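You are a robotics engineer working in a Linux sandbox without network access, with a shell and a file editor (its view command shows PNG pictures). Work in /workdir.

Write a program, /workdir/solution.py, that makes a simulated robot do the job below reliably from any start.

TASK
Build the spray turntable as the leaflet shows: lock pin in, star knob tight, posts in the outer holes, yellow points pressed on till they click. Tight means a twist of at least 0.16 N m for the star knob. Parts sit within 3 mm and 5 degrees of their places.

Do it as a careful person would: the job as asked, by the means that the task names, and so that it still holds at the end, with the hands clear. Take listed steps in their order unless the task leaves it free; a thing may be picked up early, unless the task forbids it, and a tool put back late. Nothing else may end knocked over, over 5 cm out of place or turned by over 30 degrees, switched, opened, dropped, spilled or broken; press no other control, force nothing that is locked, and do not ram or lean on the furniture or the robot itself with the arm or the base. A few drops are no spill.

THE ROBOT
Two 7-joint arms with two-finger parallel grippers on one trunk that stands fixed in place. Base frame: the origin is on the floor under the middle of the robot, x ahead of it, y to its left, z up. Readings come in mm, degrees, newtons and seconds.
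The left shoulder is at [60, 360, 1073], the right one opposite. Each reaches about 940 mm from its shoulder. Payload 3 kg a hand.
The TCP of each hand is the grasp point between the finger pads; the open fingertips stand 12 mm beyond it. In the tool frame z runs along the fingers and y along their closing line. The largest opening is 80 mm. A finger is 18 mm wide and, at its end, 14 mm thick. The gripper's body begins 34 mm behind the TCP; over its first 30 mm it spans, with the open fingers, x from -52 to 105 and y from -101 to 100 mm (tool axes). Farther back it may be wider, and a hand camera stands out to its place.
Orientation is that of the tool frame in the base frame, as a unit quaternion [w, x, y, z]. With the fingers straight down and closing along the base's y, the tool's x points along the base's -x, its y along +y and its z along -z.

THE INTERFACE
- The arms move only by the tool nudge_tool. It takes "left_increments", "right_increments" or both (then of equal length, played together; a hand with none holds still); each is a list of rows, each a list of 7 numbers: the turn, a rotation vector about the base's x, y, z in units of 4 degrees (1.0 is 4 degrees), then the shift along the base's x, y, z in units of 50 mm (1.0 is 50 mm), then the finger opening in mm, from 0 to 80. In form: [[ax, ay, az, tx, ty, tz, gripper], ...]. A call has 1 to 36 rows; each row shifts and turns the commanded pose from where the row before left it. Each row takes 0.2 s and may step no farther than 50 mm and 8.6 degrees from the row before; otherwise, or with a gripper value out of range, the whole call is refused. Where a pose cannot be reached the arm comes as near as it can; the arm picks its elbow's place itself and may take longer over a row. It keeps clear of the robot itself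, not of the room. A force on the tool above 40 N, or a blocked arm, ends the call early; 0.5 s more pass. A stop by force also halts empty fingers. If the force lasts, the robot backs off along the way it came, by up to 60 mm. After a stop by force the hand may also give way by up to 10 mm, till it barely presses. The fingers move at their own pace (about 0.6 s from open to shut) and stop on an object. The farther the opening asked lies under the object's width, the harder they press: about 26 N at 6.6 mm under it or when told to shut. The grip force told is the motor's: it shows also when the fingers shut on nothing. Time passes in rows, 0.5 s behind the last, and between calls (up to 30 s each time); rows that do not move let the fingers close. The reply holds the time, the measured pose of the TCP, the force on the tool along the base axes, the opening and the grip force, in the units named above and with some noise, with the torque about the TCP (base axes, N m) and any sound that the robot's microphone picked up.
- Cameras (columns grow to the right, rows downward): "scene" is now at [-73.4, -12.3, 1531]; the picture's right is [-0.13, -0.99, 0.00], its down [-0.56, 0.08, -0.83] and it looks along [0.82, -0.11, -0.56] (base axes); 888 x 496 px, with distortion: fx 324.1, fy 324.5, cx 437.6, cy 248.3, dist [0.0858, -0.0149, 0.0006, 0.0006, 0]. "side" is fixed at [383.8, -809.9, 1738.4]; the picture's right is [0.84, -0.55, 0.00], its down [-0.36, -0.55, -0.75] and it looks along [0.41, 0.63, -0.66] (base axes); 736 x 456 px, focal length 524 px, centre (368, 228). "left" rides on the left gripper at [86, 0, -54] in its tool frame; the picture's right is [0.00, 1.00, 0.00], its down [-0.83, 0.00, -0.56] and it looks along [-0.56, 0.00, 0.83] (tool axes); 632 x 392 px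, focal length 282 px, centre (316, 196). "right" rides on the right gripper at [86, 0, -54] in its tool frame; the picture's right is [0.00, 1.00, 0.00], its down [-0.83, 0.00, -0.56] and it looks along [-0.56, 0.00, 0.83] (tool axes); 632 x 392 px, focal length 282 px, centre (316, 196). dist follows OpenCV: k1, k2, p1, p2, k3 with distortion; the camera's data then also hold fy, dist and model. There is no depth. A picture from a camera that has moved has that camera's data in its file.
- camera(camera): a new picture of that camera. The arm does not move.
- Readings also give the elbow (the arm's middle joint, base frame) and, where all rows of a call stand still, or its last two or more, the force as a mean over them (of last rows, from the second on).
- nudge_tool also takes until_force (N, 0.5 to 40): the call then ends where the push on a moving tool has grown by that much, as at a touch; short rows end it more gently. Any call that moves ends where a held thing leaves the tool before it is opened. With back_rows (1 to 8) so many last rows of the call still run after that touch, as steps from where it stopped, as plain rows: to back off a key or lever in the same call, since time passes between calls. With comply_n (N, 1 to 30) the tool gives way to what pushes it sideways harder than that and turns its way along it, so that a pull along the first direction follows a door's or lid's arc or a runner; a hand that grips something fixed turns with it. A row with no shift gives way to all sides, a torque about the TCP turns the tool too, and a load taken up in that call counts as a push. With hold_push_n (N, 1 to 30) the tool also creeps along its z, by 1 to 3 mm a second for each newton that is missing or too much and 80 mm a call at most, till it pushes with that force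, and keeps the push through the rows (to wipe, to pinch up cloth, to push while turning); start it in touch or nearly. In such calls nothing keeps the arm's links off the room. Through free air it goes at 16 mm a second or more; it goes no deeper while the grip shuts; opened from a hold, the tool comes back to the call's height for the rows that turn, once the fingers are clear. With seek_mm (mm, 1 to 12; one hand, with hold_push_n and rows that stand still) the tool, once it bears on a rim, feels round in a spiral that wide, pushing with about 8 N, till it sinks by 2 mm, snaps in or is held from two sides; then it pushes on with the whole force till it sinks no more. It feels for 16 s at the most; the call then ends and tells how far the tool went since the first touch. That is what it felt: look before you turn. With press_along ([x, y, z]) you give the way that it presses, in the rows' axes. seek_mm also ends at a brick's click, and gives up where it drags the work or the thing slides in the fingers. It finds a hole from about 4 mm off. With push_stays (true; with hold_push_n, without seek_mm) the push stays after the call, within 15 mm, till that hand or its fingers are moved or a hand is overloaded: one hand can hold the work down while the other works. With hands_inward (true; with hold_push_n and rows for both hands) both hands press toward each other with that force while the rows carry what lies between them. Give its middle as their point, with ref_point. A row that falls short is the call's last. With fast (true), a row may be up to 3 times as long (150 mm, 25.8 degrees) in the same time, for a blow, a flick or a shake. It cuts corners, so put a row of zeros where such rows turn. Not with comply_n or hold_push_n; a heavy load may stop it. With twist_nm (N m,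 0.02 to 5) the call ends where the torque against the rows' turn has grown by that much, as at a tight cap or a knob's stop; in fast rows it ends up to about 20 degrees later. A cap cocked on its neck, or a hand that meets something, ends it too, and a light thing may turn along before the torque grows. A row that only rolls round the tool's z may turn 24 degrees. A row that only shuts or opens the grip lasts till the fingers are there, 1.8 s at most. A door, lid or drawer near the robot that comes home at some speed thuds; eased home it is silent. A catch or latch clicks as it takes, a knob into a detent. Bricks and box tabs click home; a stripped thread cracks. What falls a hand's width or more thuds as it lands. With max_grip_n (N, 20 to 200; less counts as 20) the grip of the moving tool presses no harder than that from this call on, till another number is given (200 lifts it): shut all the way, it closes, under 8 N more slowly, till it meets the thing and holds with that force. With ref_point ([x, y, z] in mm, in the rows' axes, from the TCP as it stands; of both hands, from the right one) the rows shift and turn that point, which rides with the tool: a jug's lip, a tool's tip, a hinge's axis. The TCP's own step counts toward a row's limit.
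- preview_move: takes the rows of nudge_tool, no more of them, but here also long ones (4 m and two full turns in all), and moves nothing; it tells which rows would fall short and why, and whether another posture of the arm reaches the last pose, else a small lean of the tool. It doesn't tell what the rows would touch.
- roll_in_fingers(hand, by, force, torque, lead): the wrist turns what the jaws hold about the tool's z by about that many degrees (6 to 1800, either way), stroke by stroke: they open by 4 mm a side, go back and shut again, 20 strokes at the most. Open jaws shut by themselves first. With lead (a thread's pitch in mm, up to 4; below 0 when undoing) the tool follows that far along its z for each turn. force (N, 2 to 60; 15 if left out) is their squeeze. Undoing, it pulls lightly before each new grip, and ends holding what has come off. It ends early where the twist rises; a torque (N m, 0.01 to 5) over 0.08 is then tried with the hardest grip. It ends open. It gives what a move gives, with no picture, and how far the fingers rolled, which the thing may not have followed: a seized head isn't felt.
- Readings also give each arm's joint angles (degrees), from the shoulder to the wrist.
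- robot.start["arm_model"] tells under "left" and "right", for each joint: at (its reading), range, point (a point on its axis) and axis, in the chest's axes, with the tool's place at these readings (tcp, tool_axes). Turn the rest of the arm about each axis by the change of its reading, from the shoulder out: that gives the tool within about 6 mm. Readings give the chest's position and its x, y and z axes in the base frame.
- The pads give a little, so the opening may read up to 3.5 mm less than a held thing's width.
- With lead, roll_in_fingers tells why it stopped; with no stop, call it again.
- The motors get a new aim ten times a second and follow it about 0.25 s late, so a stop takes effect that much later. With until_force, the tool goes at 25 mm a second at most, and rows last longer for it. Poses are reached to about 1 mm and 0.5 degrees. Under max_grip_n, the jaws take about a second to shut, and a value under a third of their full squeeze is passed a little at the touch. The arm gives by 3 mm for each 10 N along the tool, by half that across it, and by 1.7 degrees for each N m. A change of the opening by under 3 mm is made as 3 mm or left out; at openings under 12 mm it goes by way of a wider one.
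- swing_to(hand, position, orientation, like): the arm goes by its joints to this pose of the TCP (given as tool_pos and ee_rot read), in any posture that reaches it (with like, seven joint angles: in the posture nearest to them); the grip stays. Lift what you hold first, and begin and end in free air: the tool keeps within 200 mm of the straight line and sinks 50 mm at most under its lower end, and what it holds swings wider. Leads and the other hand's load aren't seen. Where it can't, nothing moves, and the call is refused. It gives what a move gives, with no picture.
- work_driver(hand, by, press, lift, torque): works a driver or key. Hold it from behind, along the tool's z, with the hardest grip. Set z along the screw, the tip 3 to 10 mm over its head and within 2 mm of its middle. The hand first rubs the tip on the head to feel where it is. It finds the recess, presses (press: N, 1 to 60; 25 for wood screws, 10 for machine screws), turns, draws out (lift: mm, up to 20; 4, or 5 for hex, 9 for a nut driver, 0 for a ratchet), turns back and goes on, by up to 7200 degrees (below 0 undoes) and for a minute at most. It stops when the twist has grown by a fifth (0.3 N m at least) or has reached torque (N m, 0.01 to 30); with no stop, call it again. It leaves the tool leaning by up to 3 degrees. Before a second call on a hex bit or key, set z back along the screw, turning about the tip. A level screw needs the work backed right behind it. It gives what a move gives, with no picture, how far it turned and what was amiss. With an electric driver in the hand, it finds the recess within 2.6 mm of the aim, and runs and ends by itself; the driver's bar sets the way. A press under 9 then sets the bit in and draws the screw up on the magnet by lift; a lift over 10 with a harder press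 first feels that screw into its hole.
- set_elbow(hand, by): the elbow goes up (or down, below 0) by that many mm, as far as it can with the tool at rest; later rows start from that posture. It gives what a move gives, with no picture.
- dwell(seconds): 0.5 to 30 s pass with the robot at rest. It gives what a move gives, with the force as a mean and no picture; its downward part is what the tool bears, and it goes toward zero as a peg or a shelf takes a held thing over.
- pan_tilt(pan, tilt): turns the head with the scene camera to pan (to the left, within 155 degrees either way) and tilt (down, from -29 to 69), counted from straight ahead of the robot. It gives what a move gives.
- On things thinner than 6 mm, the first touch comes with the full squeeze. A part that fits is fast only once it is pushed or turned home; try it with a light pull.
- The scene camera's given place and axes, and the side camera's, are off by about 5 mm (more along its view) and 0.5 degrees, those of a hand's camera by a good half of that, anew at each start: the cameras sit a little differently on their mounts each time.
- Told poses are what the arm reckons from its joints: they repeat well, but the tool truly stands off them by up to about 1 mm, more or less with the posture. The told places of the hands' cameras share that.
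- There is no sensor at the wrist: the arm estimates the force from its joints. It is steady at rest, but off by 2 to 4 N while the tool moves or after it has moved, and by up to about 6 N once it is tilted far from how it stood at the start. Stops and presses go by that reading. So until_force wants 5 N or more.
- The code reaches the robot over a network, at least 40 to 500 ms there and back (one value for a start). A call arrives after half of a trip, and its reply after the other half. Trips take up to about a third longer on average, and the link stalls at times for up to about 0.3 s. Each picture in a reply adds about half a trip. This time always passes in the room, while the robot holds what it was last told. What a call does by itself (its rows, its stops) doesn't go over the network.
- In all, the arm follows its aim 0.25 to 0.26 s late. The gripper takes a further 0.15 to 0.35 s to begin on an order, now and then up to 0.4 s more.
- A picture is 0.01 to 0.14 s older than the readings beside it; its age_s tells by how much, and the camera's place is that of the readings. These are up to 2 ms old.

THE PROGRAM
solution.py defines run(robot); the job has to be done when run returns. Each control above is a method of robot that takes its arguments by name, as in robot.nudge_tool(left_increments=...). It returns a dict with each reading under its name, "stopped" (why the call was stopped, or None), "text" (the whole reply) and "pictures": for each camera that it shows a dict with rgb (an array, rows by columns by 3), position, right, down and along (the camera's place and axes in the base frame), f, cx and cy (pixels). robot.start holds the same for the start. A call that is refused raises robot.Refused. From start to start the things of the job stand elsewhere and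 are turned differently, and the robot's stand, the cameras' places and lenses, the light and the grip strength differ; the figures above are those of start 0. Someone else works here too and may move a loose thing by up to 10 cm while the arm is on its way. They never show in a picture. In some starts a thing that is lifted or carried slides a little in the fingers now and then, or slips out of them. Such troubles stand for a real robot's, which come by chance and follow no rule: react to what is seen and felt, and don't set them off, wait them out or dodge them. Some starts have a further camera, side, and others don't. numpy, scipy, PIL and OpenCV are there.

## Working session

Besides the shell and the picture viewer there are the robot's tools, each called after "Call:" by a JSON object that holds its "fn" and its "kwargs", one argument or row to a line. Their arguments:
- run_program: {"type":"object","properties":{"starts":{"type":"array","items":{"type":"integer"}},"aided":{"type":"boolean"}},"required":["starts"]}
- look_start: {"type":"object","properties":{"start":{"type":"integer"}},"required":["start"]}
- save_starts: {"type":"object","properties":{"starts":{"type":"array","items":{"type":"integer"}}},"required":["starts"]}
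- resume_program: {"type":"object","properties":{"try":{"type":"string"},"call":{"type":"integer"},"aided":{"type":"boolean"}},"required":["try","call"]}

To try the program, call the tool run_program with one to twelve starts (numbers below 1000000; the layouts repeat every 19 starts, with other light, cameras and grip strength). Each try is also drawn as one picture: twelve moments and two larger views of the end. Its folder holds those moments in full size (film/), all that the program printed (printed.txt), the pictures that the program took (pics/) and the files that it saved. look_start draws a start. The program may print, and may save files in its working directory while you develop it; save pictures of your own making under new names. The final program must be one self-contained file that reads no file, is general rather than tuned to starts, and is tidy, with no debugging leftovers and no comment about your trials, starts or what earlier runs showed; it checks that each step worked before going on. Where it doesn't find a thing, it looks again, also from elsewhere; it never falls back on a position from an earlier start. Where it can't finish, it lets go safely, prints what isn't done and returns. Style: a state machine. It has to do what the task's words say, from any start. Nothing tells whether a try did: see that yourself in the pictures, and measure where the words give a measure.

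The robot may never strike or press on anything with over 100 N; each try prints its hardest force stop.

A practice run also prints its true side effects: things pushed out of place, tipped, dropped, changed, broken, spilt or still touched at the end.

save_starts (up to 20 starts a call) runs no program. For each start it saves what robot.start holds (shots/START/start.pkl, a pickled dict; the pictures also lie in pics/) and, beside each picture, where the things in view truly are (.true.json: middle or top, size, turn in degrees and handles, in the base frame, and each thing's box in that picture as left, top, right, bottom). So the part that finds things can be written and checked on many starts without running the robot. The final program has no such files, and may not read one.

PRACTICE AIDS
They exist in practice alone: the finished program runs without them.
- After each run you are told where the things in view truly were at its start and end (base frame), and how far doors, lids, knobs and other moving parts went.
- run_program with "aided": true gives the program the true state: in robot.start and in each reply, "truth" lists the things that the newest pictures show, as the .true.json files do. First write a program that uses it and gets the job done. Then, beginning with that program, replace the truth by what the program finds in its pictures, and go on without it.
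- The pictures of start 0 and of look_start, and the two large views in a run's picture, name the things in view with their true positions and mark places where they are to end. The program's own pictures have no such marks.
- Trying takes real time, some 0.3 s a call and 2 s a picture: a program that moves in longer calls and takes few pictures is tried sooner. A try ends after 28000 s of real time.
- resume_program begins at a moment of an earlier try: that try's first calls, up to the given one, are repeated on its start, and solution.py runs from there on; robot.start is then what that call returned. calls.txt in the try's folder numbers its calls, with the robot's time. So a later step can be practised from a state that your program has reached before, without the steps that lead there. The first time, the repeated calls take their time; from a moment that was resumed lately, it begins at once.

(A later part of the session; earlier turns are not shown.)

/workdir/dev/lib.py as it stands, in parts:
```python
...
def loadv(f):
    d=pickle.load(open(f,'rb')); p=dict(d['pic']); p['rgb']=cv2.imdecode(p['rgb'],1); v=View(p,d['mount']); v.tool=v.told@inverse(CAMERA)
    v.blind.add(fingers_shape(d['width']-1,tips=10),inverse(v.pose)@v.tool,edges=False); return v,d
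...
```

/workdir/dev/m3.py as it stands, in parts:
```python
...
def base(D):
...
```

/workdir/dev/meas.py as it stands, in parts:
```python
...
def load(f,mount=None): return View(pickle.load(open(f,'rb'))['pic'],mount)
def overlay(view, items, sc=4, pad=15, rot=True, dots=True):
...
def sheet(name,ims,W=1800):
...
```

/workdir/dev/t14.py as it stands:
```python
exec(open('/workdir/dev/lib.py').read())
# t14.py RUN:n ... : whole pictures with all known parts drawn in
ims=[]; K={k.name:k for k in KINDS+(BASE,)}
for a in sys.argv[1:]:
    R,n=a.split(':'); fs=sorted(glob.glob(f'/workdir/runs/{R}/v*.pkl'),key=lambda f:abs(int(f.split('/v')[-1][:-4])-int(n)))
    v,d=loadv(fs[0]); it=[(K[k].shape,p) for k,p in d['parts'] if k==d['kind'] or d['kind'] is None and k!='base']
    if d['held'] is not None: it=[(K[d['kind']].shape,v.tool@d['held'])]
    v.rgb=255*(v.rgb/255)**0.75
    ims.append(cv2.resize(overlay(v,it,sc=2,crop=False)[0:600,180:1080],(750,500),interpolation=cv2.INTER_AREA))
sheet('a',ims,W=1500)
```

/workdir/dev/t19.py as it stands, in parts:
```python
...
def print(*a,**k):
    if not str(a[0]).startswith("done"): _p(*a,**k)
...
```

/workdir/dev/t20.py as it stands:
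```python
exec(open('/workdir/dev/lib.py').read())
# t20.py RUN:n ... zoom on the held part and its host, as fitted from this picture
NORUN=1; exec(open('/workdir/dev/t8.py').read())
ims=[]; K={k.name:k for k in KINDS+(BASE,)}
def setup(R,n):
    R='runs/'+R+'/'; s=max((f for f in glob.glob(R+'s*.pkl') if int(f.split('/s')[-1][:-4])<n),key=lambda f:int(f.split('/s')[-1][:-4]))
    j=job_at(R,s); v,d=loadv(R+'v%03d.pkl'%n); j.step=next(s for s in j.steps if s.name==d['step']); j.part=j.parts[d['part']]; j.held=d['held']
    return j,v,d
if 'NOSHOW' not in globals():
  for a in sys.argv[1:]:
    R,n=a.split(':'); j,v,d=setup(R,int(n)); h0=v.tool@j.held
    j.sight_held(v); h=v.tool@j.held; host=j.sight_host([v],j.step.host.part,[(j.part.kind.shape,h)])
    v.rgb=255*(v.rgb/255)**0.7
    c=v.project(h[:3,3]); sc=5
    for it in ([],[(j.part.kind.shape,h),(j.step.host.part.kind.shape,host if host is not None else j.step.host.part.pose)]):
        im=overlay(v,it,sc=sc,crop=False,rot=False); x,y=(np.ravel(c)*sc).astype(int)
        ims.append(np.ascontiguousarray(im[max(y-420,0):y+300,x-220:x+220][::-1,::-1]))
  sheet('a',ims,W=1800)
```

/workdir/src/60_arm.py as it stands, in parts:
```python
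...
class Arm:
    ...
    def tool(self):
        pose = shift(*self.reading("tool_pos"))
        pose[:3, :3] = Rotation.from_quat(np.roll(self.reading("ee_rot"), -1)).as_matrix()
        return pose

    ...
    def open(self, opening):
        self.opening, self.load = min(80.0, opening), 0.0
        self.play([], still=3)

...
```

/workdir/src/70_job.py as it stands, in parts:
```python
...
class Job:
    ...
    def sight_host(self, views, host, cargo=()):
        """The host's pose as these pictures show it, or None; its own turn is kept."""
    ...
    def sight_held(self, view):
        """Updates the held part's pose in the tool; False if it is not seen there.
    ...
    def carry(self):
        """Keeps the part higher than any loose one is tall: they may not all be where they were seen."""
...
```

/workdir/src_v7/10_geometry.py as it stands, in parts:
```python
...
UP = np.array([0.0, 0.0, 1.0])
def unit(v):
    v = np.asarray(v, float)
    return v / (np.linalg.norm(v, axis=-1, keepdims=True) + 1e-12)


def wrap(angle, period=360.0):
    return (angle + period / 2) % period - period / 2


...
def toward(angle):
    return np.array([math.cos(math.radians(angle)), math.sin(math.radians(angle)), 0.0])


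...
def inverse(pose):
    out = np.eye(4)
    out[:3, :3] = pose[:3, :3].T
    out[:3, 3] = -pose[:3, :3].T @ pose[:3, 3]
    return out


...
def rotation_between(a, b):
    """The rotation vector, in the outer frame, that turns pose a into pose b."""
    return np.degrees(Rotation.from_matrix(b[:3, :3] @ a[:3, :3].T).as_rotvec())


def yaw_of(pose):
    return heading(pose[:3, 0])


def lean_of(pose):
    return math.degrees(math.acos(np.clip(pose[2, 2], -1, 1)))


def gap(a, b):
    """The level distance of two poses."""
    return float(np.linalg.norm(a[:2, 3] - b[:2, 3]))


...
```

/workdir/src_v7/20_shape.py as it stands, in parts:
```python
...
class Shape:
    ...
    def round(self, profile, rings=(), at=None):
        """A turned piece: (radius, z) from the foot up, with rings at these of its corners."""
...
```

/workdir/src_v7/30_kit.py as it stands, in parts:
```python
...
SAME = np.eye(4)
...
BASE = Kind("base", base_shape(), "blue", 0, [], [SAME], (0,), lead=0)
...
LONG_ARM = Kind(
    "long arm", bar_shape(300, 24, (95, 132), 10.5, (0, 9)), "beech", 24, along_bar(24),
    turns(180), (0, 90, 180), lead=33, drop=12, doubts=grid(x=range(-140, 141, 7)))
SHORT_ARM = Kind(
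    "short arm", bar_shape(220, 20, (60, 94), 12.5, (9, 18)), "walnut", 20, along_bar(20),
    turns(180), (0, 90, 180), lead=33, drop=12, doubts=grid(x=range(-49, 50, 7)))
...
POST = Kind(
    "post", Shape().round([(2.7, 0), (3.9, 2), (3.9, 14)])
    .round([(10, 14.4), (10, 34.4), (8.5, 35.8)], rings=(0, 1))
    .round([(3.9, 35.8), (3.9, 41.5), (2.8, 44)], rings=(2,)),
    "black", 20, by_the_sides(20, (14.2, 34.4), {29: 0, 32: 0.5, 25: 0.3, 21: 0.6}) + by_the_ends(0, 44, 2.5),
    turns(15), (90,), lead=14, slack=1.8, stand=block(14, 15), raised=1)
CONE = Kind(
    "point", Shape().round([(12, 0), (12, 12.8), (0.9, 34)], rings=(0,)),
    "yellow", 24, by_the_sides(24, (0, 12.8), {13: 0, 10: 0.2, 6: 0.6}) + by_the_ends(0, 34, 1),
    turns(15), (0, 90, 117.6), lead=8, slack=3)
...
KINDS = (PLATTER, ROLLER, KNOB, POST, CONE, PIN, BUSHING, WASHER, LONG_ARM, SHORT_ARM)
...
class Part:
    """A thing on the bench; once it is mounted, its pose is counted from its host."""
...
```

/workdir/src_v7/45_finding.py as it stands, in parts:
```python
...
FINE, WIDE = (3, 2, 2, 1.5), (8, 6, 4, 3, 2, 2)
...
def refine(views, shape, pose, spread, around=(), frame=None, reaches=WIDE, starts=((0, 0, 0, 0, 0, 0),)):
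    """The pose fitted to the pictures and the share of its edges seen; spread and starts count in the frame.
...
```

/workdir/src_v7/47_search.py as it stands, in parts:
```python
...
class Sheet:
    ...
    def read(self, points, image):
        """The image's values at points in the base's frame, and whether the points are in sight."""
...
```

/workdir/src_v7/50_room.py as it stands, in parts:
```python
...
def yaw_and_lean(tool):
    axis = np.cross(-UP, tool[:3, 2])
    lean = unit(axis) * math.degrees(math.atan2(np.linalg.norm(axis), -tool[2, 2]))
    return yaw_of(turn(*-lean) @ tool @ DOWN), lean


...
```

```bash
cd /workdir && cat src/40_vision.py src/45_finding.py
```

```text
# ----------------------------------------------------------------------------
# Pictures, and fitting shapes to their edges
# ----------------------------------------------------------------------------

def camera_pose(picture):
    pose = shift(*picture["position"])
    u, _, vt = np.linalg.svd(np.column_stack([picture["right"], picture["down"], picture["along"]]))
    pose[:3, :3] = u @ vt
    return pose


class View:
    """A picture with its camera; mount is the camera's true pose in its told one."""

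    def __init__(self, picture, mount=None):
        rgb = np.ascontiguousarray(picture["rgb"][:, :, :3]).astype(np.float32)
        self.focal = np.array([picture["f"], picture.get("fy", picture["f"])])
        self.centre = np.array([picture["cx"], picture["cy"]]) - 0.5
        if picture.get("dist") is not None:
            lens = np.diag([*self.focal, 1.0])
            lens[:2, 2] = self.centre
            rgb = cv2.undistort(rgb, lens, np.array(picture["dist"], float))
        self.rgb = rgb
        self.tones = cv2.GaussianBlur(np.sqrt(rgb + 8), (0, 0), 0.6)
        self.size = np.array(rgb.shape[1::-1])
        self.told = camera_pose(picture)
        self.pose = self.told if mount is None else self.told @ mount
        self.blind = Shape()

    def pixels(self, in_camera):
        return self.centre + self.focal * in_camera[..., :2] / np.maximum(in_camera[..., 2:], 1.0)

    def project(self, points):
        return self.pixels(carry(inverse(self.pose), points))

    def inside(self, pixels, border=4):
        return np.all((pixels > border) & (pixels < self.size - 1 - border), axis=-1)

    def on_level(self, pixels, z):
        pixels = np.asarray(pixels, float)
        flat = (pixels - self.centre) / self.focal
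        rays = np.concatenate([flat, np.ones_like(flat[..., :1])], -1) @ self.pose[:3, :3].T
        return self.pose[:3, 3] + rays * (z - self.pose[2, 3]) / np.minimum(rays[..., 2:], -1e-3)

    def silhouette(self, shape, pose):
        mask = np.zeros(self.size[::-1], np.uint8)
        for _, _, corners in shape.solids:
            seen = carry(inverse(self.pose) @ pose, corners)
            if seen[:, 2].max() > 5:
                pixels = np.clip(self.pixels(seen), -5000, 5000)
                cv2.fillConvexPoly(mask, cv2.convexHull(np.int32(pixels * 8)), 1, shift=3)
        return mask > 0

    def edge_strength(self, pixels, normals, reach):
        """The colour gradient across each edge point, in half pixels out to the reach."""
        steps = np.arange(-reach - 1, reach + 1.01, 0.5)
        across = pixels[:, None] + steps[:, None] * normals[:, None]
        along = normals[:, None, ::-1] * (1, -1)
        profile = sum(sample(self.tones, across + k * along) for k in (-0.8, 0, 0.8)) / 3
        slope = profile[:, 2:] - profile[:, :-2]
        grey = slope.mean(2, keepdims=True)
        return steps[1:-1], np.sqrt(grey[..., 0] ** 2 + 2.0 * ((slope - grey) ** 2).sum(2))


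def sample(image, pixels):
    return cv2.remap(image, pixels.astype(np.float32), None, cv2.INTER_LINEAR, borderMode=cv2.BORDER_REPLICATE)


def visible_edges(view, shape, in_camera, screens=(), limit=700):
    """Edge points of a shape, their pixels and normals; screens are (shape, pose in the camera)."""
    eye = inverse(in_camera)[:3, 3]
    points, tangents = shape.outline(eye)
    seen = carry(in_camera, points)
    pixels = view.pixels(seen)
    along = view.pixels(seen + 0.1 * tangents @ in_camera[:3, :3].T) - pixels
    length = np.linalg.norm(along, axis=1) * seen[:, 2] / (0.1 * view.focal[0])
    keep = np.flatnonzero(view.inside(pixels) & (seen[:, 2] > 20) & (length > 0.3))
    keep = keep[::max(1, len(keep) // (2 * limit))]
    keep = keep[~shape.hides(eye, points[keep])]
    keep = keep[~view.blind.hides(np.zeros(3), seen[keep], 0.0)]
    for screen, pose in screens:
        back = inverse(pose)
        keep = keep[~screen.hides(back[:3, 3], carry(back, seen[keep]), -0.1)]
    return points[keep], pixels[keep], unit(along[keep, ::-1] * (1, -1))


def nearest_edges(view, pixels, normals, reach):
    """How far each edge point has to go to meet an edge, and how clear that edge is (0 to 1)."""
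    steps, strength = view.edge_strength(pixels, normals, reach)
    left, middle, right = strength[:, :-2], strength[:, 1:-1], strength[:, 2:]
    peaks = np.where((middle >= left) & (middle > right), middle, 0)
    best = (peaks / (peaks + 1.0) * np.exp(-(steps[1:-1] / reach) ** 2)).argmax(1)
    rows = np.arange(len(best))
    a, b, c = left[rows, best], middle[rows, best], right[rows, best]
    offset = steps[1:-1][best] + np.clip(0.25 * (c - a) / (2 * b - a - c + 1e-6), -0.25, 0.25)
    peak = peaks[rows, best]
    return offset, peak ** 2 / (peak ** 2 + 0.2 ** 2)


def fit(sights, start, spread, reaches=(6, 4, 3, 2, 2, 2)):
    """Fits values, known to lie about spread from start, to the edges in pictures.

    A sight is (view, shape, place, screens); place(values) is the shape's pose in the camera.
    Returns the values, the share of edge points that found an edge (in the direction where
    it is least), and that share weighted by their number.
    """
    start, spread = np.array(start, float), np.array(spread, float)
    values, share = start.copy(), 0.0
    for reach in reaches:
        misses, slopes, clear, across = [], [], [], []
        for view, shape, place, screens in sights:
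            points, pixels, normals = visible_edges(view, shape, place(values), screens)
            if len(points) < 8:
                continue
            offset, weight = nearest_edges(view, pixels, normals, reach)
            moved = [view.pixels(carry(place(values + 0.01 * e), points)) for e in np.eye(len(values))]
            slopes.append(np.column_stack([((m - pixels) * normals).sum(1) / 0.01 for m in moved]))
            misses.append(offset)
            clear.append(weight)
            across.append(normals)
        if not misses:
            return values, 0.0, 0.0
        misses, slopes, clear = np.concatenate(misses), np.vstack(slopes), np.concatenate(clear)
        step = np.zeros(len(values))
        for scale in reach * np.array([1.0, 0.6, 0.4, 0.3]):
            weight = clear / (1 + ((misses - slopes @ step) / scale) ** 2) ** 2
            normal = slopes.T @ (slopes * weight[:, None]) + np.diag(spread ** -2)
            step = np.linalg.solve(normal, slopes.T @ (weight * misses) - (values - start) / spread ** 2)
        values = values + step
        met, across = clear * np.exp(-((misses - slopes @ step) / 0.9) ** 2), np.vstack(across)
        shares = np.linalg.solve(across.T @ across + 0.5 * np.eye(2), (across.T * met) @ across)
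        share = float(np.linalg.eigvals(shares).real.min())
    return values, share, share * math.sqrt(len(clear))


# ----------------------------------------------------------------------------
# Finding things
# ----------------------------------------------------------------------------

# Bounds on log brightness, log red/green and log blue/green, counted from the board's.
COLOURS = {
    "white": ((0.2, 9), (-0.3, -0.07), (0.1, 0.32)),
    "steel": ((-0.45, 9), (-0.25, -0.04), (0.08, 0.3)),
    "black": ((-9, -0.3), (-0.2, 0.03), (0.06, 0.32)),
    "bronze": ((-9, 9), (0.2, 9), (-9, -0.2)),
    "red": ((-9, 9), (0.42, 9), (-0.1, 9)),
    "yellow": ((-9, 9), (-0.15, 0.17), (-9, -0.42)),
    "beech": ((0.27, 9), (-0.11, 0.07), (-0.1, 0.1)),
    "walnut": ((-9, 9), (0.045, 0.36), (-0.33, 0.17)),
}
LOOK_ALIKE = {colour: group for group in (("white", "steel", "black"), ("bronze", "red", "yellow", "beech", "walnut"))
              for colour in group}
LEVEL = (3, 3, 0.01, 0.01, 0.01, 4)
FINE, WIDE = (3, 2, 2, 1.5), (8, 6, 4, 3, 2, 2)


def colours_of(view):
    logs = np.log(cv2.GaussianBlur(view.rgb, (0, 0), 0.8) + 6)
    return np.dstack([logs.mean(2), logs[..., 0] - logs[..., 1], logs[..., 2] - logs[..., 1]])


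def merged(things, frame=SAME, edges=False):
    """One shape, in the frame, from (shape, pose) pairs."""
    whole = Shape()
    for shape, pose in things:
        whole.add(shape, inverse(frame) @ pose, edges)
    return whole


def refine(views, shape, pose, spread, around=(), frame=None, reaches=WIDE, starts=((0, 0, 0, 0, 0, 0),)):
    """The pose fitted to the pictures and the share of its edges seen; spread and starts count in the frame.

    Of several pictures, each may have been taken a little askew.
    """
    corners = carry(pose, shape.corners())
    middle = (corners.min(0) + corners.max(0)) / 2
    frame = shift(*middle) if frame is None else frame
    local, screen = inverse(frame) @ pose, merged(around)
    askew = np.zeros(2 * len(views) if len(views) > 1 else 0)
    sights = []
    for i, view in enumerate(views):
        def place(v, to=inverse(view.pose) @ frame, own=slice(6 + 2 * i, 8 + 2 * i)):
            return turn(*v[own]) @ to @ twist(v[:6]) @ local

        near = screen.near_line(view.pose[:3, 3], middle, np.linalg.norm(corners - middle, axis=1).max() + 10)
        sights.append((view, shape, place, [(near, inverse(view.pose))]))
    starts, spread = [np.r_[start, askew] for start in starts], np.r_[spread, askew + 0.12]
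    if len(starts) > 5:
        starts = sorted(starts, key=lambda start: -fit(sights, start, spread, reaches[:1])[2])[:3]
    values, share, _ = max((fit(sights, start, spread, reaches) for start in starts), key=lambda result: result[2])
    return frame @ twist(values[:6]) @ local, share * math.exp(-(np.abs(values[6:]).max(initial=0) / 0.6) ** 4)


def base_guesses(view):
    """Poses of the base that blue discs with a red spot suggest."""
    _, red, blue = np.moveaxis(colours_of(view), 2, 0)
    eye = view.pose[:3, 3]
    for bound in (-0.1, 0.05, 0.2, 0.35):
        mask = cv2.morphologyEx(np.uint8(blue - red > bound), cv2.MORPH_OPEN, np.ones((3, 3)))
        for contour in cv2.findContours(mask, cv2.RETR_EXTERNAL, cv2.CHAIN_APPROX_SIMPLE)[0]:
            hull = cv2.convexHull(contour)
            if cv2.contourArea(contour) < 300:
                continue
            within = cv2.fillConvexPoly(np.zeros_like(mask), hull, 1) > 0
            redness = np.where(within, red - np.median(red[within]), 0)
            flat = view.on_level(np.argwhere(within)[:, ::-1], eye[2] - 1)
            radii = 2 * np.sqrt(np.linalg.eigvalsh(np.cov(flat[:, :2].T)))
            if redness.max() < 0.45 or radii[0] < 0.7 * radii[1]:
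                continue
            middle = eye + (flat.mean(0) - eye) * BASE_RADIUS / radii[0]
            spot = np.argwhere(redness > 0.75 * redness.max()).mean(0)[::-1]
            socket = view.on_level(spot, middle[2] + 15) - middle
            if 40 < np.linalg.norm(socket[:2]) < 105 and 0 < middle[2] and np.linalg.norm(middle - eye) < 2000:
                yield shift(*(middle - UP * BASE_TOP)) @ turn(z=heading(socket) - 225)


def spot_base(views):
    """The best pose of the base that any one of the pictures gives, or None."""
    fits = [refine([view], BASE.shape, guess, (20, 20, 20, 0.01, 0.01, 10), starts=grid(rz=(-8, 0, 8)))
            for view in views for guess in base_guesses(view)]
    pose, share = max(fits, key=lambda found: found[1], default=(None, 0))
    return pose if share > 0.38 else None


def calibrate(shots, base):
    """A hand camera's mount and the base's pose, from (view, opening) pairs that show the base and the fingers.

    The third result is the share of the base's edges in the picture that agrees least.
    """
    def in_hand(v):
        return inverse(CAMERA @ twist(v[:6]))

    fingers = [(view, fingers_shape(opening), in_hand, ()) for view, opening in shots]
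    spread = [3, 3, 4, 0.01, 0.01, 0.01]
    rough = max((fit(fingers, start, spread, (10, 7, 4, 2)) for start in grid((-2.5, 2.5), (-2.5, 2.5), (-4, 4))),
                key=lambda result: result[1])[0]
    offsets = []
    for view, _ in shots:
        view.pose = view.told @ twist(rough)
        seen, _ = refine([view], BASE.shape, base, (9, 9, 9, 0.01, 0.01, 4), reaches=(12,) + WIDE,
                         starts=grid((-12, 0, 12), (-12, 0, 12)))
        offsets.append([*(seen - base)[:3, 3], wrap(yaw_of(seen) - yaw_of(base))])
    base = nudged(base, *np.median(offsets, axis=0))
    sights = [(view, BASE.shape, lambda v, told=view.told: inverse(told @ twist(v[:6])) @ nudged(base, *v[6:]), ())
              for view, _ in shots]
    values = fit(sights + fingers, [*rough, 0, 0, 0, 0], [2, 2, 2, 0.5, 0.5, 0.5, 3, 3, 3, 2], (6, 4, 3) + FINE)[0]
    share = min(fit([sight], values, np.full(10, 0.1), (2, 2))[1] for sight in sights)
    return twist(values[:6]), nudged(base, *values[6:]), share
```

```bash
cd /workdir && cat > dev/t21.py <<'EOF'
exec(open('/workdir/dev/lib.py').read())
# errors of held and host estimates against truth in aided align pictures
K={k.name:k for k in KINDS+(BASE,)}; N={'post':'riser post','point':'cone point','long arm':'long arm','short arm':'short arm'}
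class J: SEEN=Job.SEEN; sight_held=Job.sight_held; sight_host=Job.sight_host; things=Job.things; stands=[]
rows={'post':[],'point':[]}
for f in sorted(glob.glob('/workdir/runs/017*/v*.pkl')):
    d=pickle.load(open(f,'rb'))
    if d.get('state')!='align' or d.get('kind') not in rows or not d['truth']: continue
    v,d=loadv(f); j=J(); j.parts=[Part(K[n],p) for n,p in d['parts']]; j.base=j.parts[0]; j.bench=j.base.pose; j.part=j.parts[d['part']]; j.held=d['held']
    h0=v.tool@j.held
    if not j.sight_held(v): continue
    h=v.tool@j.held; k=j.part.kind
    def true(kind,c):
        T=[t for t in d['truth'] if t['name']==N[kind.name]]
        return min(T,key=lambda t:np.linalg.norm(c-t['centre'])) if T else None
    t=true(k,carry(h,k.middle))
    if not t: continue
    i=int(d['step'].split()[1])-1
    if k is POST: host=next(p for p in j.parts if p.kind is (SHORT_ARM if i in(0,3) else LONG_ARM))
    else: host=min((p for p in j.parts if p.kind is POST),key=lambda p:gap(p.pose,h))
    hp=j.sight_host([v],host,[(k.shape,h)]); th=true(host.kind,host.middle)
    if hp is None or not th: continue
    ax=unit(-v.tool[:3,0]*(1,1,0)); ay=np.cross(UP,ax); B=np.array([ax,ay,UP])
    eh=B@(carry(h,k.middle)-t['centre']); e0=B@(carry(h0,k.middle)-t['centre'])
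    if k is POST:
        r=inverse(hp)@h; x=np.sign(r[0,3])*(94 if i in(0,3) else 132); dy=wrap(th['yaw']-yaw_of(hp),180)
        es=B@(carry(hp,(x,0,9))-(np.array(th['centre'])+x*toward(yaw_of(hp)+dy)))
    else: es=B@(carry(hp,POST.middle)-th['centre'])
    if np.abs(eh).max()>5 or np.abs(es).max()>5: continue
    lean=np.linalg.norm(yaw_and_lean(v.tool)[1]); rows[k.name].append(np.r_[e0,eh,es,lean,lean_of(h),t['tilt']])
    if len(sys.argv)>1: print(f[-16:],d['step'][:7],rows[k.name][-1].round(1))
for n,r in rows.items():
    r=np.array(r); print(n,len(r),'prior|held|host|lean,tilt,truetilt\n mean',r.mean(0).round(2),'\n sd  ',r.std(0).round(2),' rel',(r[:,3]-r[:,6]).mean().round(2),(r[:,3]-r[:,6]).std().round(2))
EOF
python3 dev/t21.py
```

```text
Traceback (most recent call last):
  File "/workdir/dev/t21.py", line 9, in <module>
    v,d=loadv(f); j=J(); j.parts=[Part(K[n],p) for n,p in d['parts']]; j.base=j.parts[0]; j.bench=j.base.pose; j.part=j.parts[d['part']]; j.held=d['held']
                                                                                                                              ~^^^^^^^^
KeyError: 'part'
```

```bash
cd /workdir && python3 - <<'EOF'
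import re
s=open('dev/t21.py').read()
s=s.replace("j.part=j.parts[d['part']]; j.held=d['held']","j.held=d['held']; j.part=Part(K[d['kind']],SAME)\n    bp=j.base.pose; j.parts=[p for p in j.parts if gap(p.pose,bp)<170]")
open('dev/t21.py','w').write(s)
EOF
python3 dev/t21.py v
```

```text
start21/v400.pkl post 1  [-0.7 -0.8  1.1  0.  -0.6  1.9 -0.6 -0.7  0.9  0.1  1.5  0. ]
start21/v424.pkl post 2  [ 0.1  0.3  0.8  0.7  0.4  1.5 -0.1 -0.6  0.9  0.2  0.6  0. ]
start21/v446.pkl post 3  [ 1.1 -0.   0.9  1.2  0.   1.  -1.1 -0.8  0.9  0.   0.8  0. ]
start21/v471.pkl post 4  [ 0.6 -0.5 -0.   1.1 -0.4  0.3  0.   0.6  0.9 10.3  0.8  0. ]
start21/v557.pkl point 3 [-0.4 -0.6  1.1 -0.3 -0.4  1.3  0.3 -0.6  0.9  0.3  0.3  0. ]
start25/v607.pkl post 1  [ 2.1 -0.6 -0.4  2.4 -0.6  0.3  0.2  0.2  0.9  9.9  0.   0. ]
start25/v610.pkl post 1  [ 2.6 -0.4  0.3  2.6 -0.4  0.3 -0.2  0.2  0.9  9.4  0.2  0. ]
start25/v635.pkl post 2  [ 1.5 -0.6 -0.5  1.8 -0.6  0.2  0.5 -0.1  0.9 10.   0.2  0. ]
start25/v637.pkl post 2  [ 2.4 -0.9  0.1  2.4 -0.9  0.1  0.4  0.1  0.9 10.   0.2  0. ]
start25/v639.pkl post 2  [ 2.2 -0.8  0.8  2.2 -0.8  0.8  0.8 -0.   0.9 10.   0.   0. ]
start25/v665.pkl post 3  [ 1.7 -0.8  0.3  1.9 -0.8  0.6  0.8 -0.5  0.9  0.2  0.3  0. ]
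start25/v669.pkl post 3  [ 2.2 -0.3 -0.4  2.3 -0.3 -0.3  0.9 -0.4  0.9  0.2  0.6  0. ]
start25/v693.pkl post 4  [ 1.8 -1.   0.5  2.1 -1.   0.8  0.8  0.6  0.9  0.1  0.6  0. ]
start25/v717.pkl point 1 [ 2.2 -0.7 -0.2  2.5 -0.6  0.4  0.8 -0.5  0.9  9.9  0.2  0. ]
start26/v417.pkl post 1  [-1.5 -0.2  0.4 -1.3 -0.   0.9 -0.9 -0.2  0.5 10.2  0.2  0. ]
start26/v442.pkl post 2  [-1.3 -0.1  0.6 -0.9  0.1  1.  -0.8  0.3  0.4  0.3  0.8  0. ]
start26/v466.pkl post 3  [-1.5 -0.1  1.4 -1.1  0.1  1.7 -0.7  0.4  0.5  0.2  1.1  0. ]
start26/v487.pkl post 4  [-1.6  0.3 -0.  -1.   0.5  0.7 -0.8 -0.1  0.5  0.3  0.7  0. ]
start26/v490.pkl post 4  [-0.9  0.6  0.6 -0.9  0.6  0.6 -1.  -0.2  0.5  1.3  0.1  1. ]
start26/v549.pkl point 2 [-0.6  0.3  0.7 -0.4  0.5  1.1 -0.6  0.2  0.5  0.4  0.1  0. ]
start28/v480.pkl post 1  [-0.7  0.1 -0.2 -0.2  0.1  0.4 -1.3  0.2  1.   0.1  0.6  0. ]
start28/v505.pkl post 2  [ 0.5  0.1  0.3  0.6  0.2  0.2 -0.  -0.3  0.9  0.3  0.6  0. ]
start28/v529.pkl post 3  [-1.3 -0.  -0.1 -0.7  0.1  0.6 -1.1 -0.4  1.   0.1  1.   0. ]
start28/v557.pkl post 4  [-0.2  0.8  0.2  0.3  0.8  0.8 -1.2 -0.8  1.   0.5  0.5  0. ]
start28/v576.pkl point 1 [0.3 0.5 0.4 0.5 0.6 0.8 0.  0.1 1.  0.2 0.1 0. ]
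start29/v455.pkl post 1  [ 0.5 -0.1 -0.6  1.7 -0.   0.7  0.6 -0.3  0.4  0.2  1.   1. ]
start29/v480.pkl post 2  [ 1.6  0.1  0.1  1.9 -0.   0.5  1.6 -0.5  0.5  0.2  0.2  0. ]
start29/v506.pkl post 3  [ 2.1  0.3 -0.4  2.3  0.3 -0.1  1.4 -0.7  0.4  0.2  0.1  0. ]
start29/v529.pkl post 4  [ 1.8 -0.3 -0.1  1.8 -0.5 -0.2  0.8 -0.4  0.4  0.2  0.3  0. ]
start29/v552.pkl point 1 [ 2.  -0.2  0.3  2.1 -0.2  0.4  1.8  0.4  0.4  0.1  0.3  0. ]
start30/v802.pkl post 1  [ 3.2 -0.1 -0.4  3.1 -0.4  0.2  0.3  0.2  0.7 29.8  0.7  0. ]
start30/v826.pkl post 2  [ 1.9 -0.   0.6  1.8 -0.2  0.4 -0.1  0.2  0.7 19.7  0.7  0. ]
start30/v828.pkl post 2  [ 1.8 -0.1  1.2  1.7 -0.1  1.2  0.1  0.4  0.8 20.1  0.6  1. ]
start30/v849.pkl post 3  [ 1.2 -0.6 -0.5  1.8 -0.7  0.4  1.7 -0.5  0.8  0.3  0.4  1. ]
start30/v870.pkl post 4  [ 0.7 -0.1 -0.9  1.  -0.3  0.3 -0.1 -0.4  0.8  9.9  0.7  0. ]
start30/v888.pkl point 1 [ 2.1  0.1 -0.6  2.  -0.2  0.4  0.8  0.   0.8 29.9  3.4  0. ]
start30/v890.pkl point 1 [ 1.3 -0.1  1.1  1.3 -0.1  1.2  0.6 -0.   0.7 26.5  0.1  3. ]
start33/v429.pkl post 1  [-2.  -0.6  1.4 -1.6 -0.4  1.7 -1.7 -1.2  1.   0.4  0.7  0. ]
start33/v432.pkl post 1  [ 0.7 -0.3  1.   0.8 -0.3  1.  -1.5 -1.6  1.1  2.   0.6  2. ]
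start33/v457.pkl post 2  [-1.6 -0.   2.2 -1.6  0.1  2.  -2.1  0.7  1.   0.2  0.7  0. ]
start33/v459.pkl post 2  [ 0.4  0.   0.8  0.4  0.   0.8 -1.6  0.5  1.   1.2  0.2  1. ]
start33/v490.pkl post 3  [-0.8 -0.7  1.5 -0.7 -0.5  1.6 -0.9  0.1  1.   0.2  0.4  1. ]
start33/v492.pkl post 3  [ 0.3  0.2  0.9  0.3  0.2  0.9 -0.6  0.   1.   1.3  0.4  1. ]
start33/v511.pkl post 4  [-1.2 -0.1  1.2 -1.   0.   1.4 -1.7 -1.5  1.1  0.2  0.6  0. ]
start33/v513.pkl post 4  [ 1.   0.2  0.3  1.   0.2  0.3 -2.  -1.5  1.1  1.4  0.4  1. ]
start33/v535.pkl point 1 [-1.  -0.7  2.1 -1.2 -0.5  1.8 -0.9 -0.7  1.   0.4  0.2  0. ]
start33/v539.pkl point 1 [-0.  -0.5  0.  -0.  -0.4  0.1 -0.8 -0.7  1.1  0.7  0.4  1. ]
start35/v471.pkl post 1  [ 2.5 -0.5  0.2  2.7 -0.6  0.9  0.3 -0.5  1.1 10.2  0.   0. ]
start35/v499.pkl post 2  [ 2.9 -0.2  1.   2.8 -0.4  0.7  2.2 -0.8  0.1 10.2  0.2  0. ]
start35/v519.pkl post 3  [ 3.  -0.2  0.9  2.8 -0.2  0.7  0.5  0.8  0.   0.1  0.2  0. ]
start35/v541.pkl post 4  [ 1.5 -0.6  0.3  1.6 -0.8  0.4  1.5 -0.4  1.1  0.   0.3  0. ]
start35/v568.pkl point 1 [ 1.4 -0.3 -0.6  1.7 -0.4  0.2  0.3 -0.6 -0.   9.9  0.4  0. ]
post 42 prior|held|host|lean,tilt,truetilt
 mean [ 0.73 -0.21  0.41  0.96 -0.19  0.72 -0.16 -0.24  0.79  4.33  0.5   0.24] 
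 sd   [1.48 0.4  0.67 1.38 0.43 0.55 1.06 0.57 0.27 6.74 0.32 0.48]  rel 1.11 0.91
point 10 prior|held|host|lean,tilt,truetilt
 mean [ 0.73 -0.22  0.44  0.83 -0.18  0.76  0.24 -0.24  0.72  7.82  0.55  0.4 ] 
 sd   [ 1.16  0.4   0.81  1.2   0.4   0.53  0.79  0.39  0.32 10.86  0.96  0.92]  rel 0.59 0.68
```

```bash
cd /workdir && cat > /tmp/c.py <<'EOF'
NOSHOW=1
exec(open('/workdir/dev/t20.py').read())
ims=[]
for R,n in (('029_start108',779),('029_start108',821),('029_start102',604),('029_start102',640)):
    fs=sorted(int(f.split('/v')[-1][:-4]) for f in glob.glob('runs/'+R+'/v*.pkl')); n=min(k for k in fs if k>=n-2)
    j,v,d=setup(R,n); print(n,d['state'])
    pose,q=refine([v],CONE.shape,v.tool@j.held,(0.5,0.5,0.5,0.2,1,0.2),[],v.tool,(4,)+FINE); print(q)
    v.rgb=255*(v.rgb/255)**0.9; v.blind=Shape()
    ims.append(overlay(v,[(CONE.shape,pose)],sc=6,pad=6,colours=[(255,0,0)]))
sheet('a',ims,W=2000)
EOF
python3 /tmp/c.py; sed -n 1,75p src/20_shape.py
```

```text
779 align
0.6696028562662221
821 align
0.7715070287294764
604 align
0.6126949745249626
640 align
0.8908184649118965
# ----------------------------------------------------------------------------
# Shapes: edges to find in pictures, and convex solids that hide them
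# ----------------------------------------------------------------------------

def spans(normals, offsets, feet, axis):
    """Where lines through the feet along an axis enter and leave a convex solid (NaN if they miss it)."""
    speed = np.where(np.abs(normals[:, axis]) < 1e-6, 1e-9, normals[:, axis])
    t = (offsets - feet @ normals.T) / speed
    enter, leave = np.where(speed < 0, t, -np.inf).max(1), np.where(speed > 0, t, np.inf).min(1)
    return np.where(enter <= leave, [enter, leave], np.nan)


class Shape:
    SPACING = 1.0

    def __init__(self):
        self.points = np.zeros((0, 3))
        self.tangents = np.zeros((0, 3))
        self.flanks = []
        self.solids = []

    def _edge(self, points, tangents, at):
        at = np.eye(4) if at is None else at
        self.points = np.vstack([self.points, carry(at, points)])
        self.tangents = np.vstack([self.tangents, tangents @ at[:3, :3].T])
        return self

    def line(self, a, b, at=None):
        a, b = np.array(a, float), np.array(b, float)
        n = np.linalg.norm(b - a) / self.SPACING
        n = max(2, round(min(n, 6 + 3 * math.sqrt(n))))
        along = (np.arange(n)[:, None] + 0.7) / (n + 0.4)
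        return self._edge(a + along * (b - a), np.tile(unit(b - a), (n, 1)), at)

    def loop(self, corners, at=None):
        for a, b in zip(corners, list(corners[1:]) + [corners[0]]):
            self.line(a, b, at)
        return self

    def ring(self, radius, z, at=None):
        a = np.linspace(0, 2 * math.pi, max(16, round(2 * math.pi * radius / self.SPACING)), endpoint=False)
        c, s = np.cos(a), np.sin(a)
        return self._edge(np.c_[radius * c, radius * s, 0 * a + z], np.c_[-s, c, 0 * a], at)

    def solid(self, normals, offsets, corners, at=None):
        at = np.eye(4) if at is None else at
        normals = np.asarray(normals, float) @ at[:3, :3].T
        self.solids.append((normals, np.asarray(offsets) + normals @ at[:3, 3], carry(at, corners)))
        return self

    def box(self, x, y, z, at=None, edges=True):
        corners = [(a, b, c) for a in x for b in y for c in z]
        self.solid(np.vstack([np.eye(3), -np.eye(3)]), [x[1], y[1], z[1], -x[0], -y[0], -z[0]], corners, at)
        for i in range(8 if edges else 0):
            for bit in (1, 2, 4):
                if not i & bit:
                    self.line(corners[i], corners[i | bit], at)
        return self

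    def prism(self, outline, z, at=None):
        """A solid without edges, over a convex outline that runs anticlockwise."""
        outline = np.array(outline, float)
        sides = unit(np.c_[(np.roll(outline, -1, 0) - outline)[:, ::-1] * (1, -1), np.zeros(len(outline))])
        offsets = np.r_[(sides[:, :2] * outline).sum(1), z[1], -z[0]]
        return self.solid(np.vstack([sides, UP, -UP]), offsets, [(*p, h) for p in outline for h in z], at)

    def round(self, profile, rings=(), at=None):
        """A turned piece: (radius, z) from the foot up, with rings at these of its corners."""
        at = np.eye(4) if at is None else at
        a = np.linspace(0, 2 * math.pi, 20, endpoint=False)
        circle = np.c_[np.cos(a), np.sin(a)]
        for (r0, z0), (r1, z1) in zip(profile, profile[1:]):
            if z1 > z0:
                self.flanks.append((r0, z0, r1, z1, at))
                sides = unit(np.c_[circle * (z1 - z0), np.full(20, r0 - r1)])
```

View /workdir/pics/a.png

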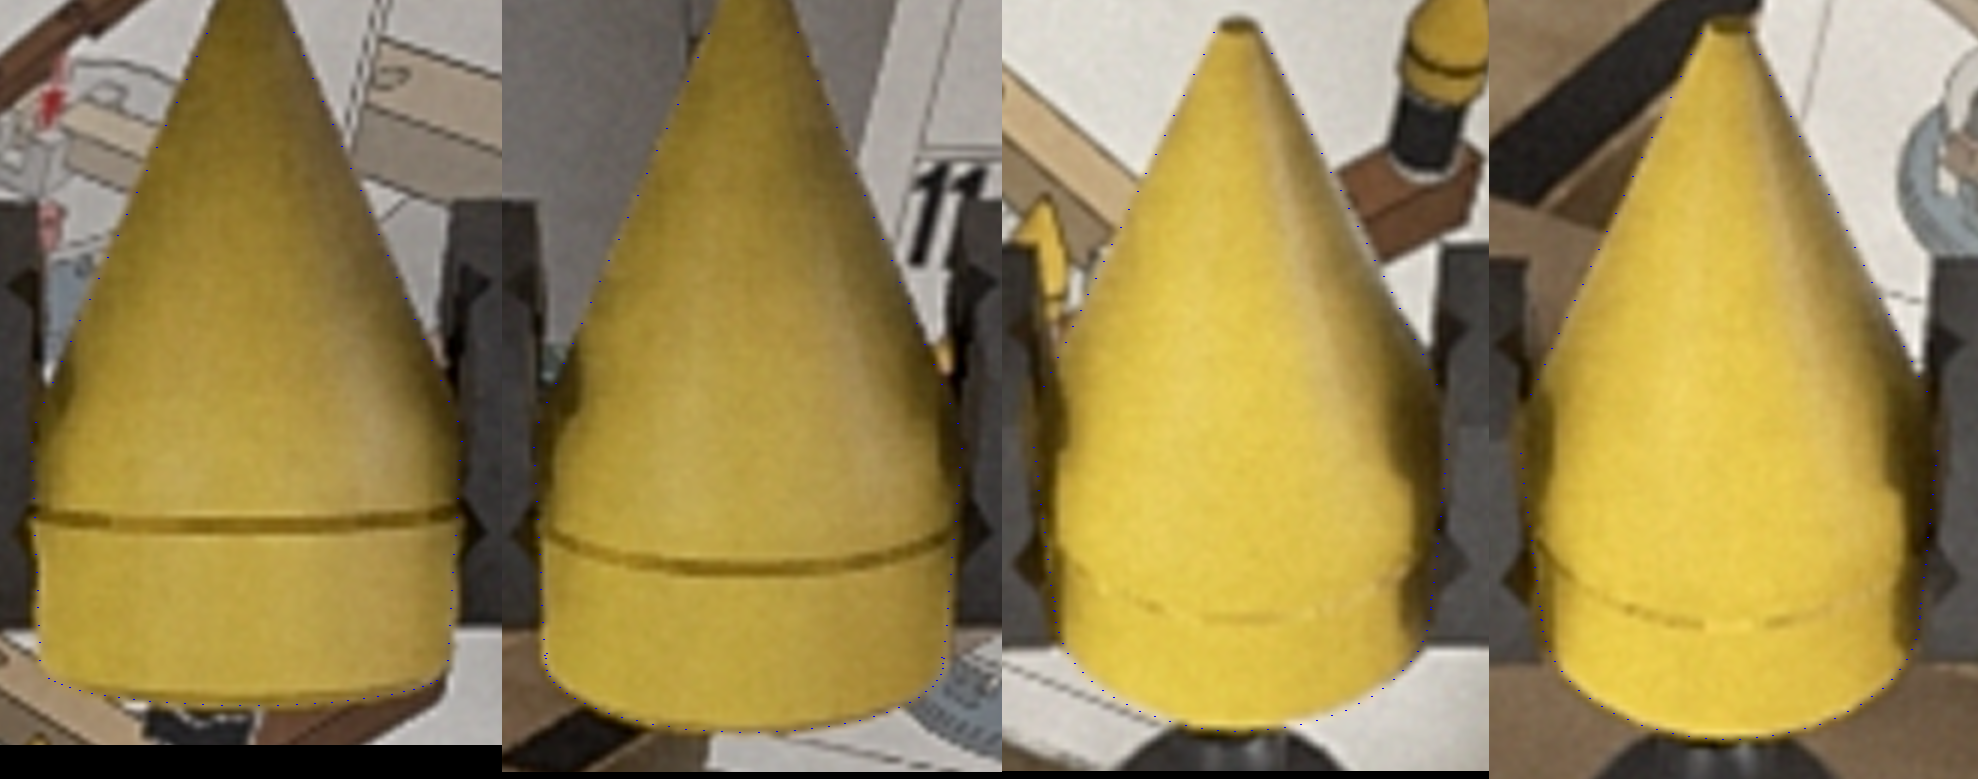

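```bash
cd /workdir && cat > dev/slides.py <<'EOF'
import re,glob,sys,numpy as np
for f in sorted(glob.glob('/workdir/runs/02[4789]_*/log.txt')+glob.glob('/workdir/runs/0[3-9]*/log.txt')):
    cur=None;qs=[];first=True
    for l in open(f):
        m=re.search(r'== (.*?): (\w+) cost.*grip \[(.*?)\].*-> yaw (-?\d+) lean (\d+) mounting (\w+)',l)
        if m: cur=m; qs=[]; first=True
        if 'sight_held' in l: qs.append(l.split('q')[1][:4])
        if '] align inhand' in l and first:
            first=False
            ih=np.array(re.search(r'inhand \[(.*?)\]',l).group(1).split(),float)
            if abs(ih[4])>2 or np.linalg.norm(ih[:3])>2.2: print(f.split('/')[-2],l.split()[0],cur.group(1)[:9],'lean',cur.group(5),'ih %.1f %.1f r%.1f'%(ih[0],ih[2],ih[4]),' '.join(qs[:5]))
EOF
python3 dev/slides.py
```

```text
024_start65 [131 roller 3  lean 20 ih 2.4 2.6 r-1.9 0.17 0.63
024_start65 [291 short arm lean 0 ih 0.0 0.0 r-4.0 0.42 0.65 0.52 0.59
024_start65 [344 star knob lean 20 ih -0.0 -0.0 r-2.2 0.61 0.72
024_start68 [188 roller 4  lean 10 ih -0.5 -0.8 r-2.9 0.64 0.74
024_start69 [109 roller 2  lean 10 ih -0.3 -0.5 r-4.2 0.60 0.71 0.64 0.66
024_start70 [245 platter o lean 20 ih 0.9 3.2 r0.5 0.17 0.64
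024_start70 [332 short arm lean 0 ih 0.3 0.5 r-2.9 0.57 0.69 0.61 0.67
027_start84 [516 star knob lean 20 ih -0.1 -0.2 r-2.1 0.69 0.73
027_start84 [892 point 1 c lean 30 ih -0.6 -1.0 r-3.7 0.64 0.90 0.89
027_start87 [839 point 1 c lean 30 ih -0.5 -1.5 r-4.7 0.66 0.87 0.82
027_start89 [119 roller 1  lean 14 ih 1.0 3.8 r-0.9 0.26 0.72
027_start89 [259 roller 4  lean 50 ih -0.4 -0.7 r2.7 0.40 0.64
027_start90 [267 roller 4  lean 50 ih -0.5 -0.8 r3.1 0.54 0.64 0.57 0.66
027_start91 [567 washer on lean 10 ih -1.8 -0.8 r2.5 0.26 0.65
027_start92 [292 long arm  lean 0 ih 0.6 0.9 r-2.5 0.31 0.73
027_start93 [246 platter o lean 10 ih 1.6 2.9 r-1.8 0.22 0.47
027_start96 [169 roller 2  lean 0 ih -3.5 2.1 r5.0 0.47 0.71 0.69 0.83 0.82
029_start100 [356 star knob lean 20 ih 0.2 0.4 r-2.3 0.48 0.67
029_start100 [772 point 1 c lean 30 ih -0.3 -0.6 r-4.8 0.51 0.85 0.80
029_start101 [314 short arm lean 0 ih 0.1 0.2 r-2.8 0.40 0.65
029_start101 [364 star knob lean 20 ih -0.1 -0.1 r-2.1 0.50 0.56
029_start101 [842 point 4 c lean 0 ih -0.1 -0.2 r2.9 0.59 0.74
029_start102 [608 point 1 c lean 0 ih -0.4 -0.6 r-2.6 0.61 0.74
029_start108 [784 point 1 c lean 30 ih -0.5 -0.8 r-4.0 0.67 0.84 0.88
029_start108 [909 point 2 c lean 10 ih 0.0 0.0 r-2.6 0.64 0.85 0.68 0.85
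```

```bash
cd /workdir && cat > dev/t22.py <<'EOF'
exec(open('/workdir/dev/lib.py').read())
# held-cone fits for several profiles
S=[]
for R in sorted(glob.glob('runs/02[479]_*')):
    last=None
    for f in sorted(glob.glob(R+'/v*.pkl'),key=lambda f:int(f.split('/v')[-1][:-4])):
        d=pickle.load(open(f,'rb'))
        if d['state']=='align' and d['kind']=='point' and last=='approach': S.append(f)
        last=d['state']
V=[loadv(f) for f in S]; print(len(V))
shapes={'old':CONE.shape,
 'a':Shape().round([(11.7,0.3),(11.7,8),(12,8),(12,12.8),(0.9,34)],rings=(0,)),
 'b':Shape().round([(11.2,0),(11.7,0.6),(11.7,8),(12,8),(12,12.8),(0.9,34)],rings=(1,)),
 'c':Shape().round([(11.2,0),(11.7,0.6),(11.7,8),(12,8),(12,12.8),(1.4,33.5)],rings=(0,1)),
 'd':Shape().round([(11.2,0),(11.7,0.6),(11.7,8),(12,8),(12,12.8),(1.4,33.5)],rings=(0,)),
 'e':Shape().round([(11.6,0),(11.6,8),(12,8),(12,12.8),(1.4,33.5)],rings=(0,)),
 'f':Shape().round([(11.6,0),(11.6,8),(12,8),(12,12.8),(1.4,33.5)],rings=(0,4)),
}
for n,s in shapes.items():
    out=[]
    for v,d in V:
        p=v.tool@d['held']; a,q=refine([v],s,p,(0.5,0.5,0.5,0.2,1,0.2),[],v.tool,(4,)+FINE); b,q2=refine([v],s,a,(5,0.5,5,0.5,10,0.5),[],v.tool)
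        D=inverse(v.tool)@b@inverse(d['held']); D1=inverse(v.tool)@a@inverse(d['held'])
        out.append([np.linalg.norm(yaw_and_lean(v.tool)[1]),q,q2,*D1[[0,2],3],rotation_between(SAME,D1)[1],*D[[0,2],3],rotation_between(SAME,D)[1]])
    o=np.array(out); print(n,'lo',o[o[:,0]<15].mean(0)[1:].round(2),'sd r %.1f'%o[o[:,0]<15,-1].std(),'hi',o[o[:,0]>=15].mean(0)[1:].round(2),'minq %.2f'%o[:,1].min())
EOF
python3 dev/t22.py
```

```text
114
old lo [ 0.8   0.84 -0.23 -0.31 -0.02 -0.27 -0.31 -0.07] sd r 1.0 hi [ 0.77  0.87 -0.06 -0.66 -0.52 -0.12 -0.7  -2.94] minq 0.48
a lo [ 0.72  0.83  0.31 -0.32  0.34  0.78 -0.68  0.73] sd r 1.0 hi [ 0.62  0.85  0.35 -0.58 -0.55  0.99 -1.13 -2.16] minq 0.06
b lo [ 0.66  0.84  0.51 -0.26  0.4   1.34 -0.9   0.31] sd r 1.0 hi [ 0.51  0.86  0.44 -0.37 -0.45  1.64 -1.37 -2.62] minq 0.06
c lo [ 0.72  0.81  0.42 -0.13  0.37  0.86 -0.47  0.75] sd r 1.4 hi [ 0.65  0.71  0.31 -0.47 -0.16  0.88 -0.82 -1.67] minq 0.06
d lo [ 0.71  0.79  0.29 -0.11  0.26  0.73 -0.42  1.37] sd r 2.0 hi [ 0.76  0.85  0.23 -0.46 -0.25  0.7  -0.82  0.25] minq 0.06
e lo [ 0.71  0.76 -0.01 -0.13  0.09  0.07 -0.18  0.81] sd r 1.5 hi [ 0.76  0.79  0.   -0.45 -0.33  0.21 -0.61 -0.84] minq 0.05
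f lo [ 0.68  0.72 -0.   -0.14  0.12 -0.03 -0.13  1.75] sd r 1.6 hi [ 0.71  0.74  0.01 -0.46 -0.33  0.14 -0.6  -1.04] minq 0.05
```

```bash
cd /workdir && cat > /tmp/k.py <<'EOF'
import re,glob,numpy as np,collections
D=collections.defaultdict(list)
for f in sorted(glob.glob('/workdir/runs/02[49]_*/log.txt')+glob.glob('/workdir/runs/0[3-9]*/log.txt')):
    cur=None;seek=0
    for l in open(f):
        m=re.search(r'== (.*?): (\w+) cost.*grip \[(.*?)\].*-> yaw (-?\d+) lean (\d+) mounting (\w+)',l)
        if m: cur=m; seek=0
        if 'since the first touch' in l: seek=1+(float(re.search(r'touch: \[(.*?)\]',l).group(1).split(',')[2])<-3)
        if '] insert inhand' in l and cur:
            at=np.array(re.search(r' at \[(.*?)\]',l).group(1).split(),float); y=np.radians(float(cur.group(4)))
            D[(f.split('/')[-2][:3]>'029',cur.group(1)[:5])].append([seek>0,seek>1,at[0]*np.cos(y)+at[1]*np.sin(y),-at[0]*np.sin(y)+at[1]*np.cos(y),at[2]]); seek=0
np.set_printoptions(precision=2,suppress=True)
for k,v in D.items(): v=np.array(v); print(k,len(v),'seek,sank,along,across,z',v.mean(0),'med',np.median(v,0)[2:])
EOF
python3 /tmp/k.py; cp /tmp/k.py dev/seeks.py; sed -i "s/    hp=j.sight_host/    host.local=raised(host.local,-float(os.environ.get('DZ',0))); hp=j.sight_host/" dev/t21.py; DZ=0.5 python3 dev/t21.py; cat runs/02[49]*/../../runs/029*/printed.txt >/dev/null; grep -h "foot_top" -m1 -o runs/017_start21/*.txt | head -1
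```

```text
(False, 'rolle') 96 seek,sank,along,across,z [0.11 0.11 0.47 0.03 0.37] med [0.45 0.01 0.34]
(False, 'bushi') 24 seek,sank,along,across,z [ 0.    0.    0.32  0.01 -0.48] med [ 0.19  0.05 -0.52]
(False, 'platt') 23 seek,sank,along,across,z [ 1.    0.3   0.21 -0.12  1.05] med [ 0.12 -0.19  0.84]
(False, 'lock ') 23 seek,sank,along,across,z [0.13 0.13 1.13 0.14 0.05] med [0.9  0.18 0.15]
(False, 'long ') 23 seek,sank,along,across,z [ 0.    0.   -0.08  0.02 -0.07] med [ 0.04  0.05 -0.04]
(False, 'short') 24 seek,sank,along,across,z [ 0.5   0.38 -0.44  0.07  5.27] med [0.   0.21 3.18]
(False, 'washe') 23 seek,sank,along,across,z [ 0.04  0.04  0.12  0.01 -0.01] med [0.17 0.02 0.  ]
(False, 'star ') 23 seek,sank,along,across,z [0.09 0.09 0.26 0.11 0.4 ] med [0.3  0.1  0.39]
(False, 'post ') 92 seek,sank,along,across,z [ 0.36  0.28  1.12 -0.03 -0.13] med [ 0.85  0.1  -0.13]
(False, 'point') 91 seek,sank,along,across,z [0.07 0.02 0.35 0.02 1.24] med [0.28 0.06 1.  ]
post 42 prior|held|host|lean,tilt,truetilt
 mean [ 0.73 -0.21  0.41  0.96 -0.19  0.72  0.3  -0.23  0.31  4.33  0.5   0.24] 
 sd   [1.48 0.4  0.67 1.38 0.43 0.55 1.11 0.59 0.27 6.74 0.32 0.48]  rel 0.65 0.87
point 10 prior|held|host|lean,tilt,truetilt
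 mean [ 0.73 -0.22  0.44  0.83 -0.18  0.76  0.66 -0.24  0.24  7.82  0.55  0.4 ] 
 sd   [ 1.16  0.4   0.81  1.2   0.4   0.53  0.91  0.4   0.32 10.86  0.96  0.92]  rel 0.16 0.6
```

```bash
cd /workdir && sed -n '826,842p' runs/029_start108/calls.txt | cut -c1-260; python3 dev/t14.py 029_start108:827 029_start108:839
```

```text
826 1503.8 s nudge_tool
827 1506.7 s nudge_tool
828 1506.9 s camera
829 1508.2 s nudge_tool
830 1509.5 s nudge_tool
831 1510.8 s nudge_tool
832 1512.2 s nudge_tool
833 1513.5 s nudge_tool
834 1514.8 s nudge_tool
835 1518.0 s nudge_tool
836 1519.7 s nudge_tool
837 1521.0 s nudge_tool
838 1522.6 s nudge_tool
839 1522.8 s camera
840 1524.1 s nudge_tool
841 1525.1 s nudge_tool
842 1531.8 s nudge_tool
```

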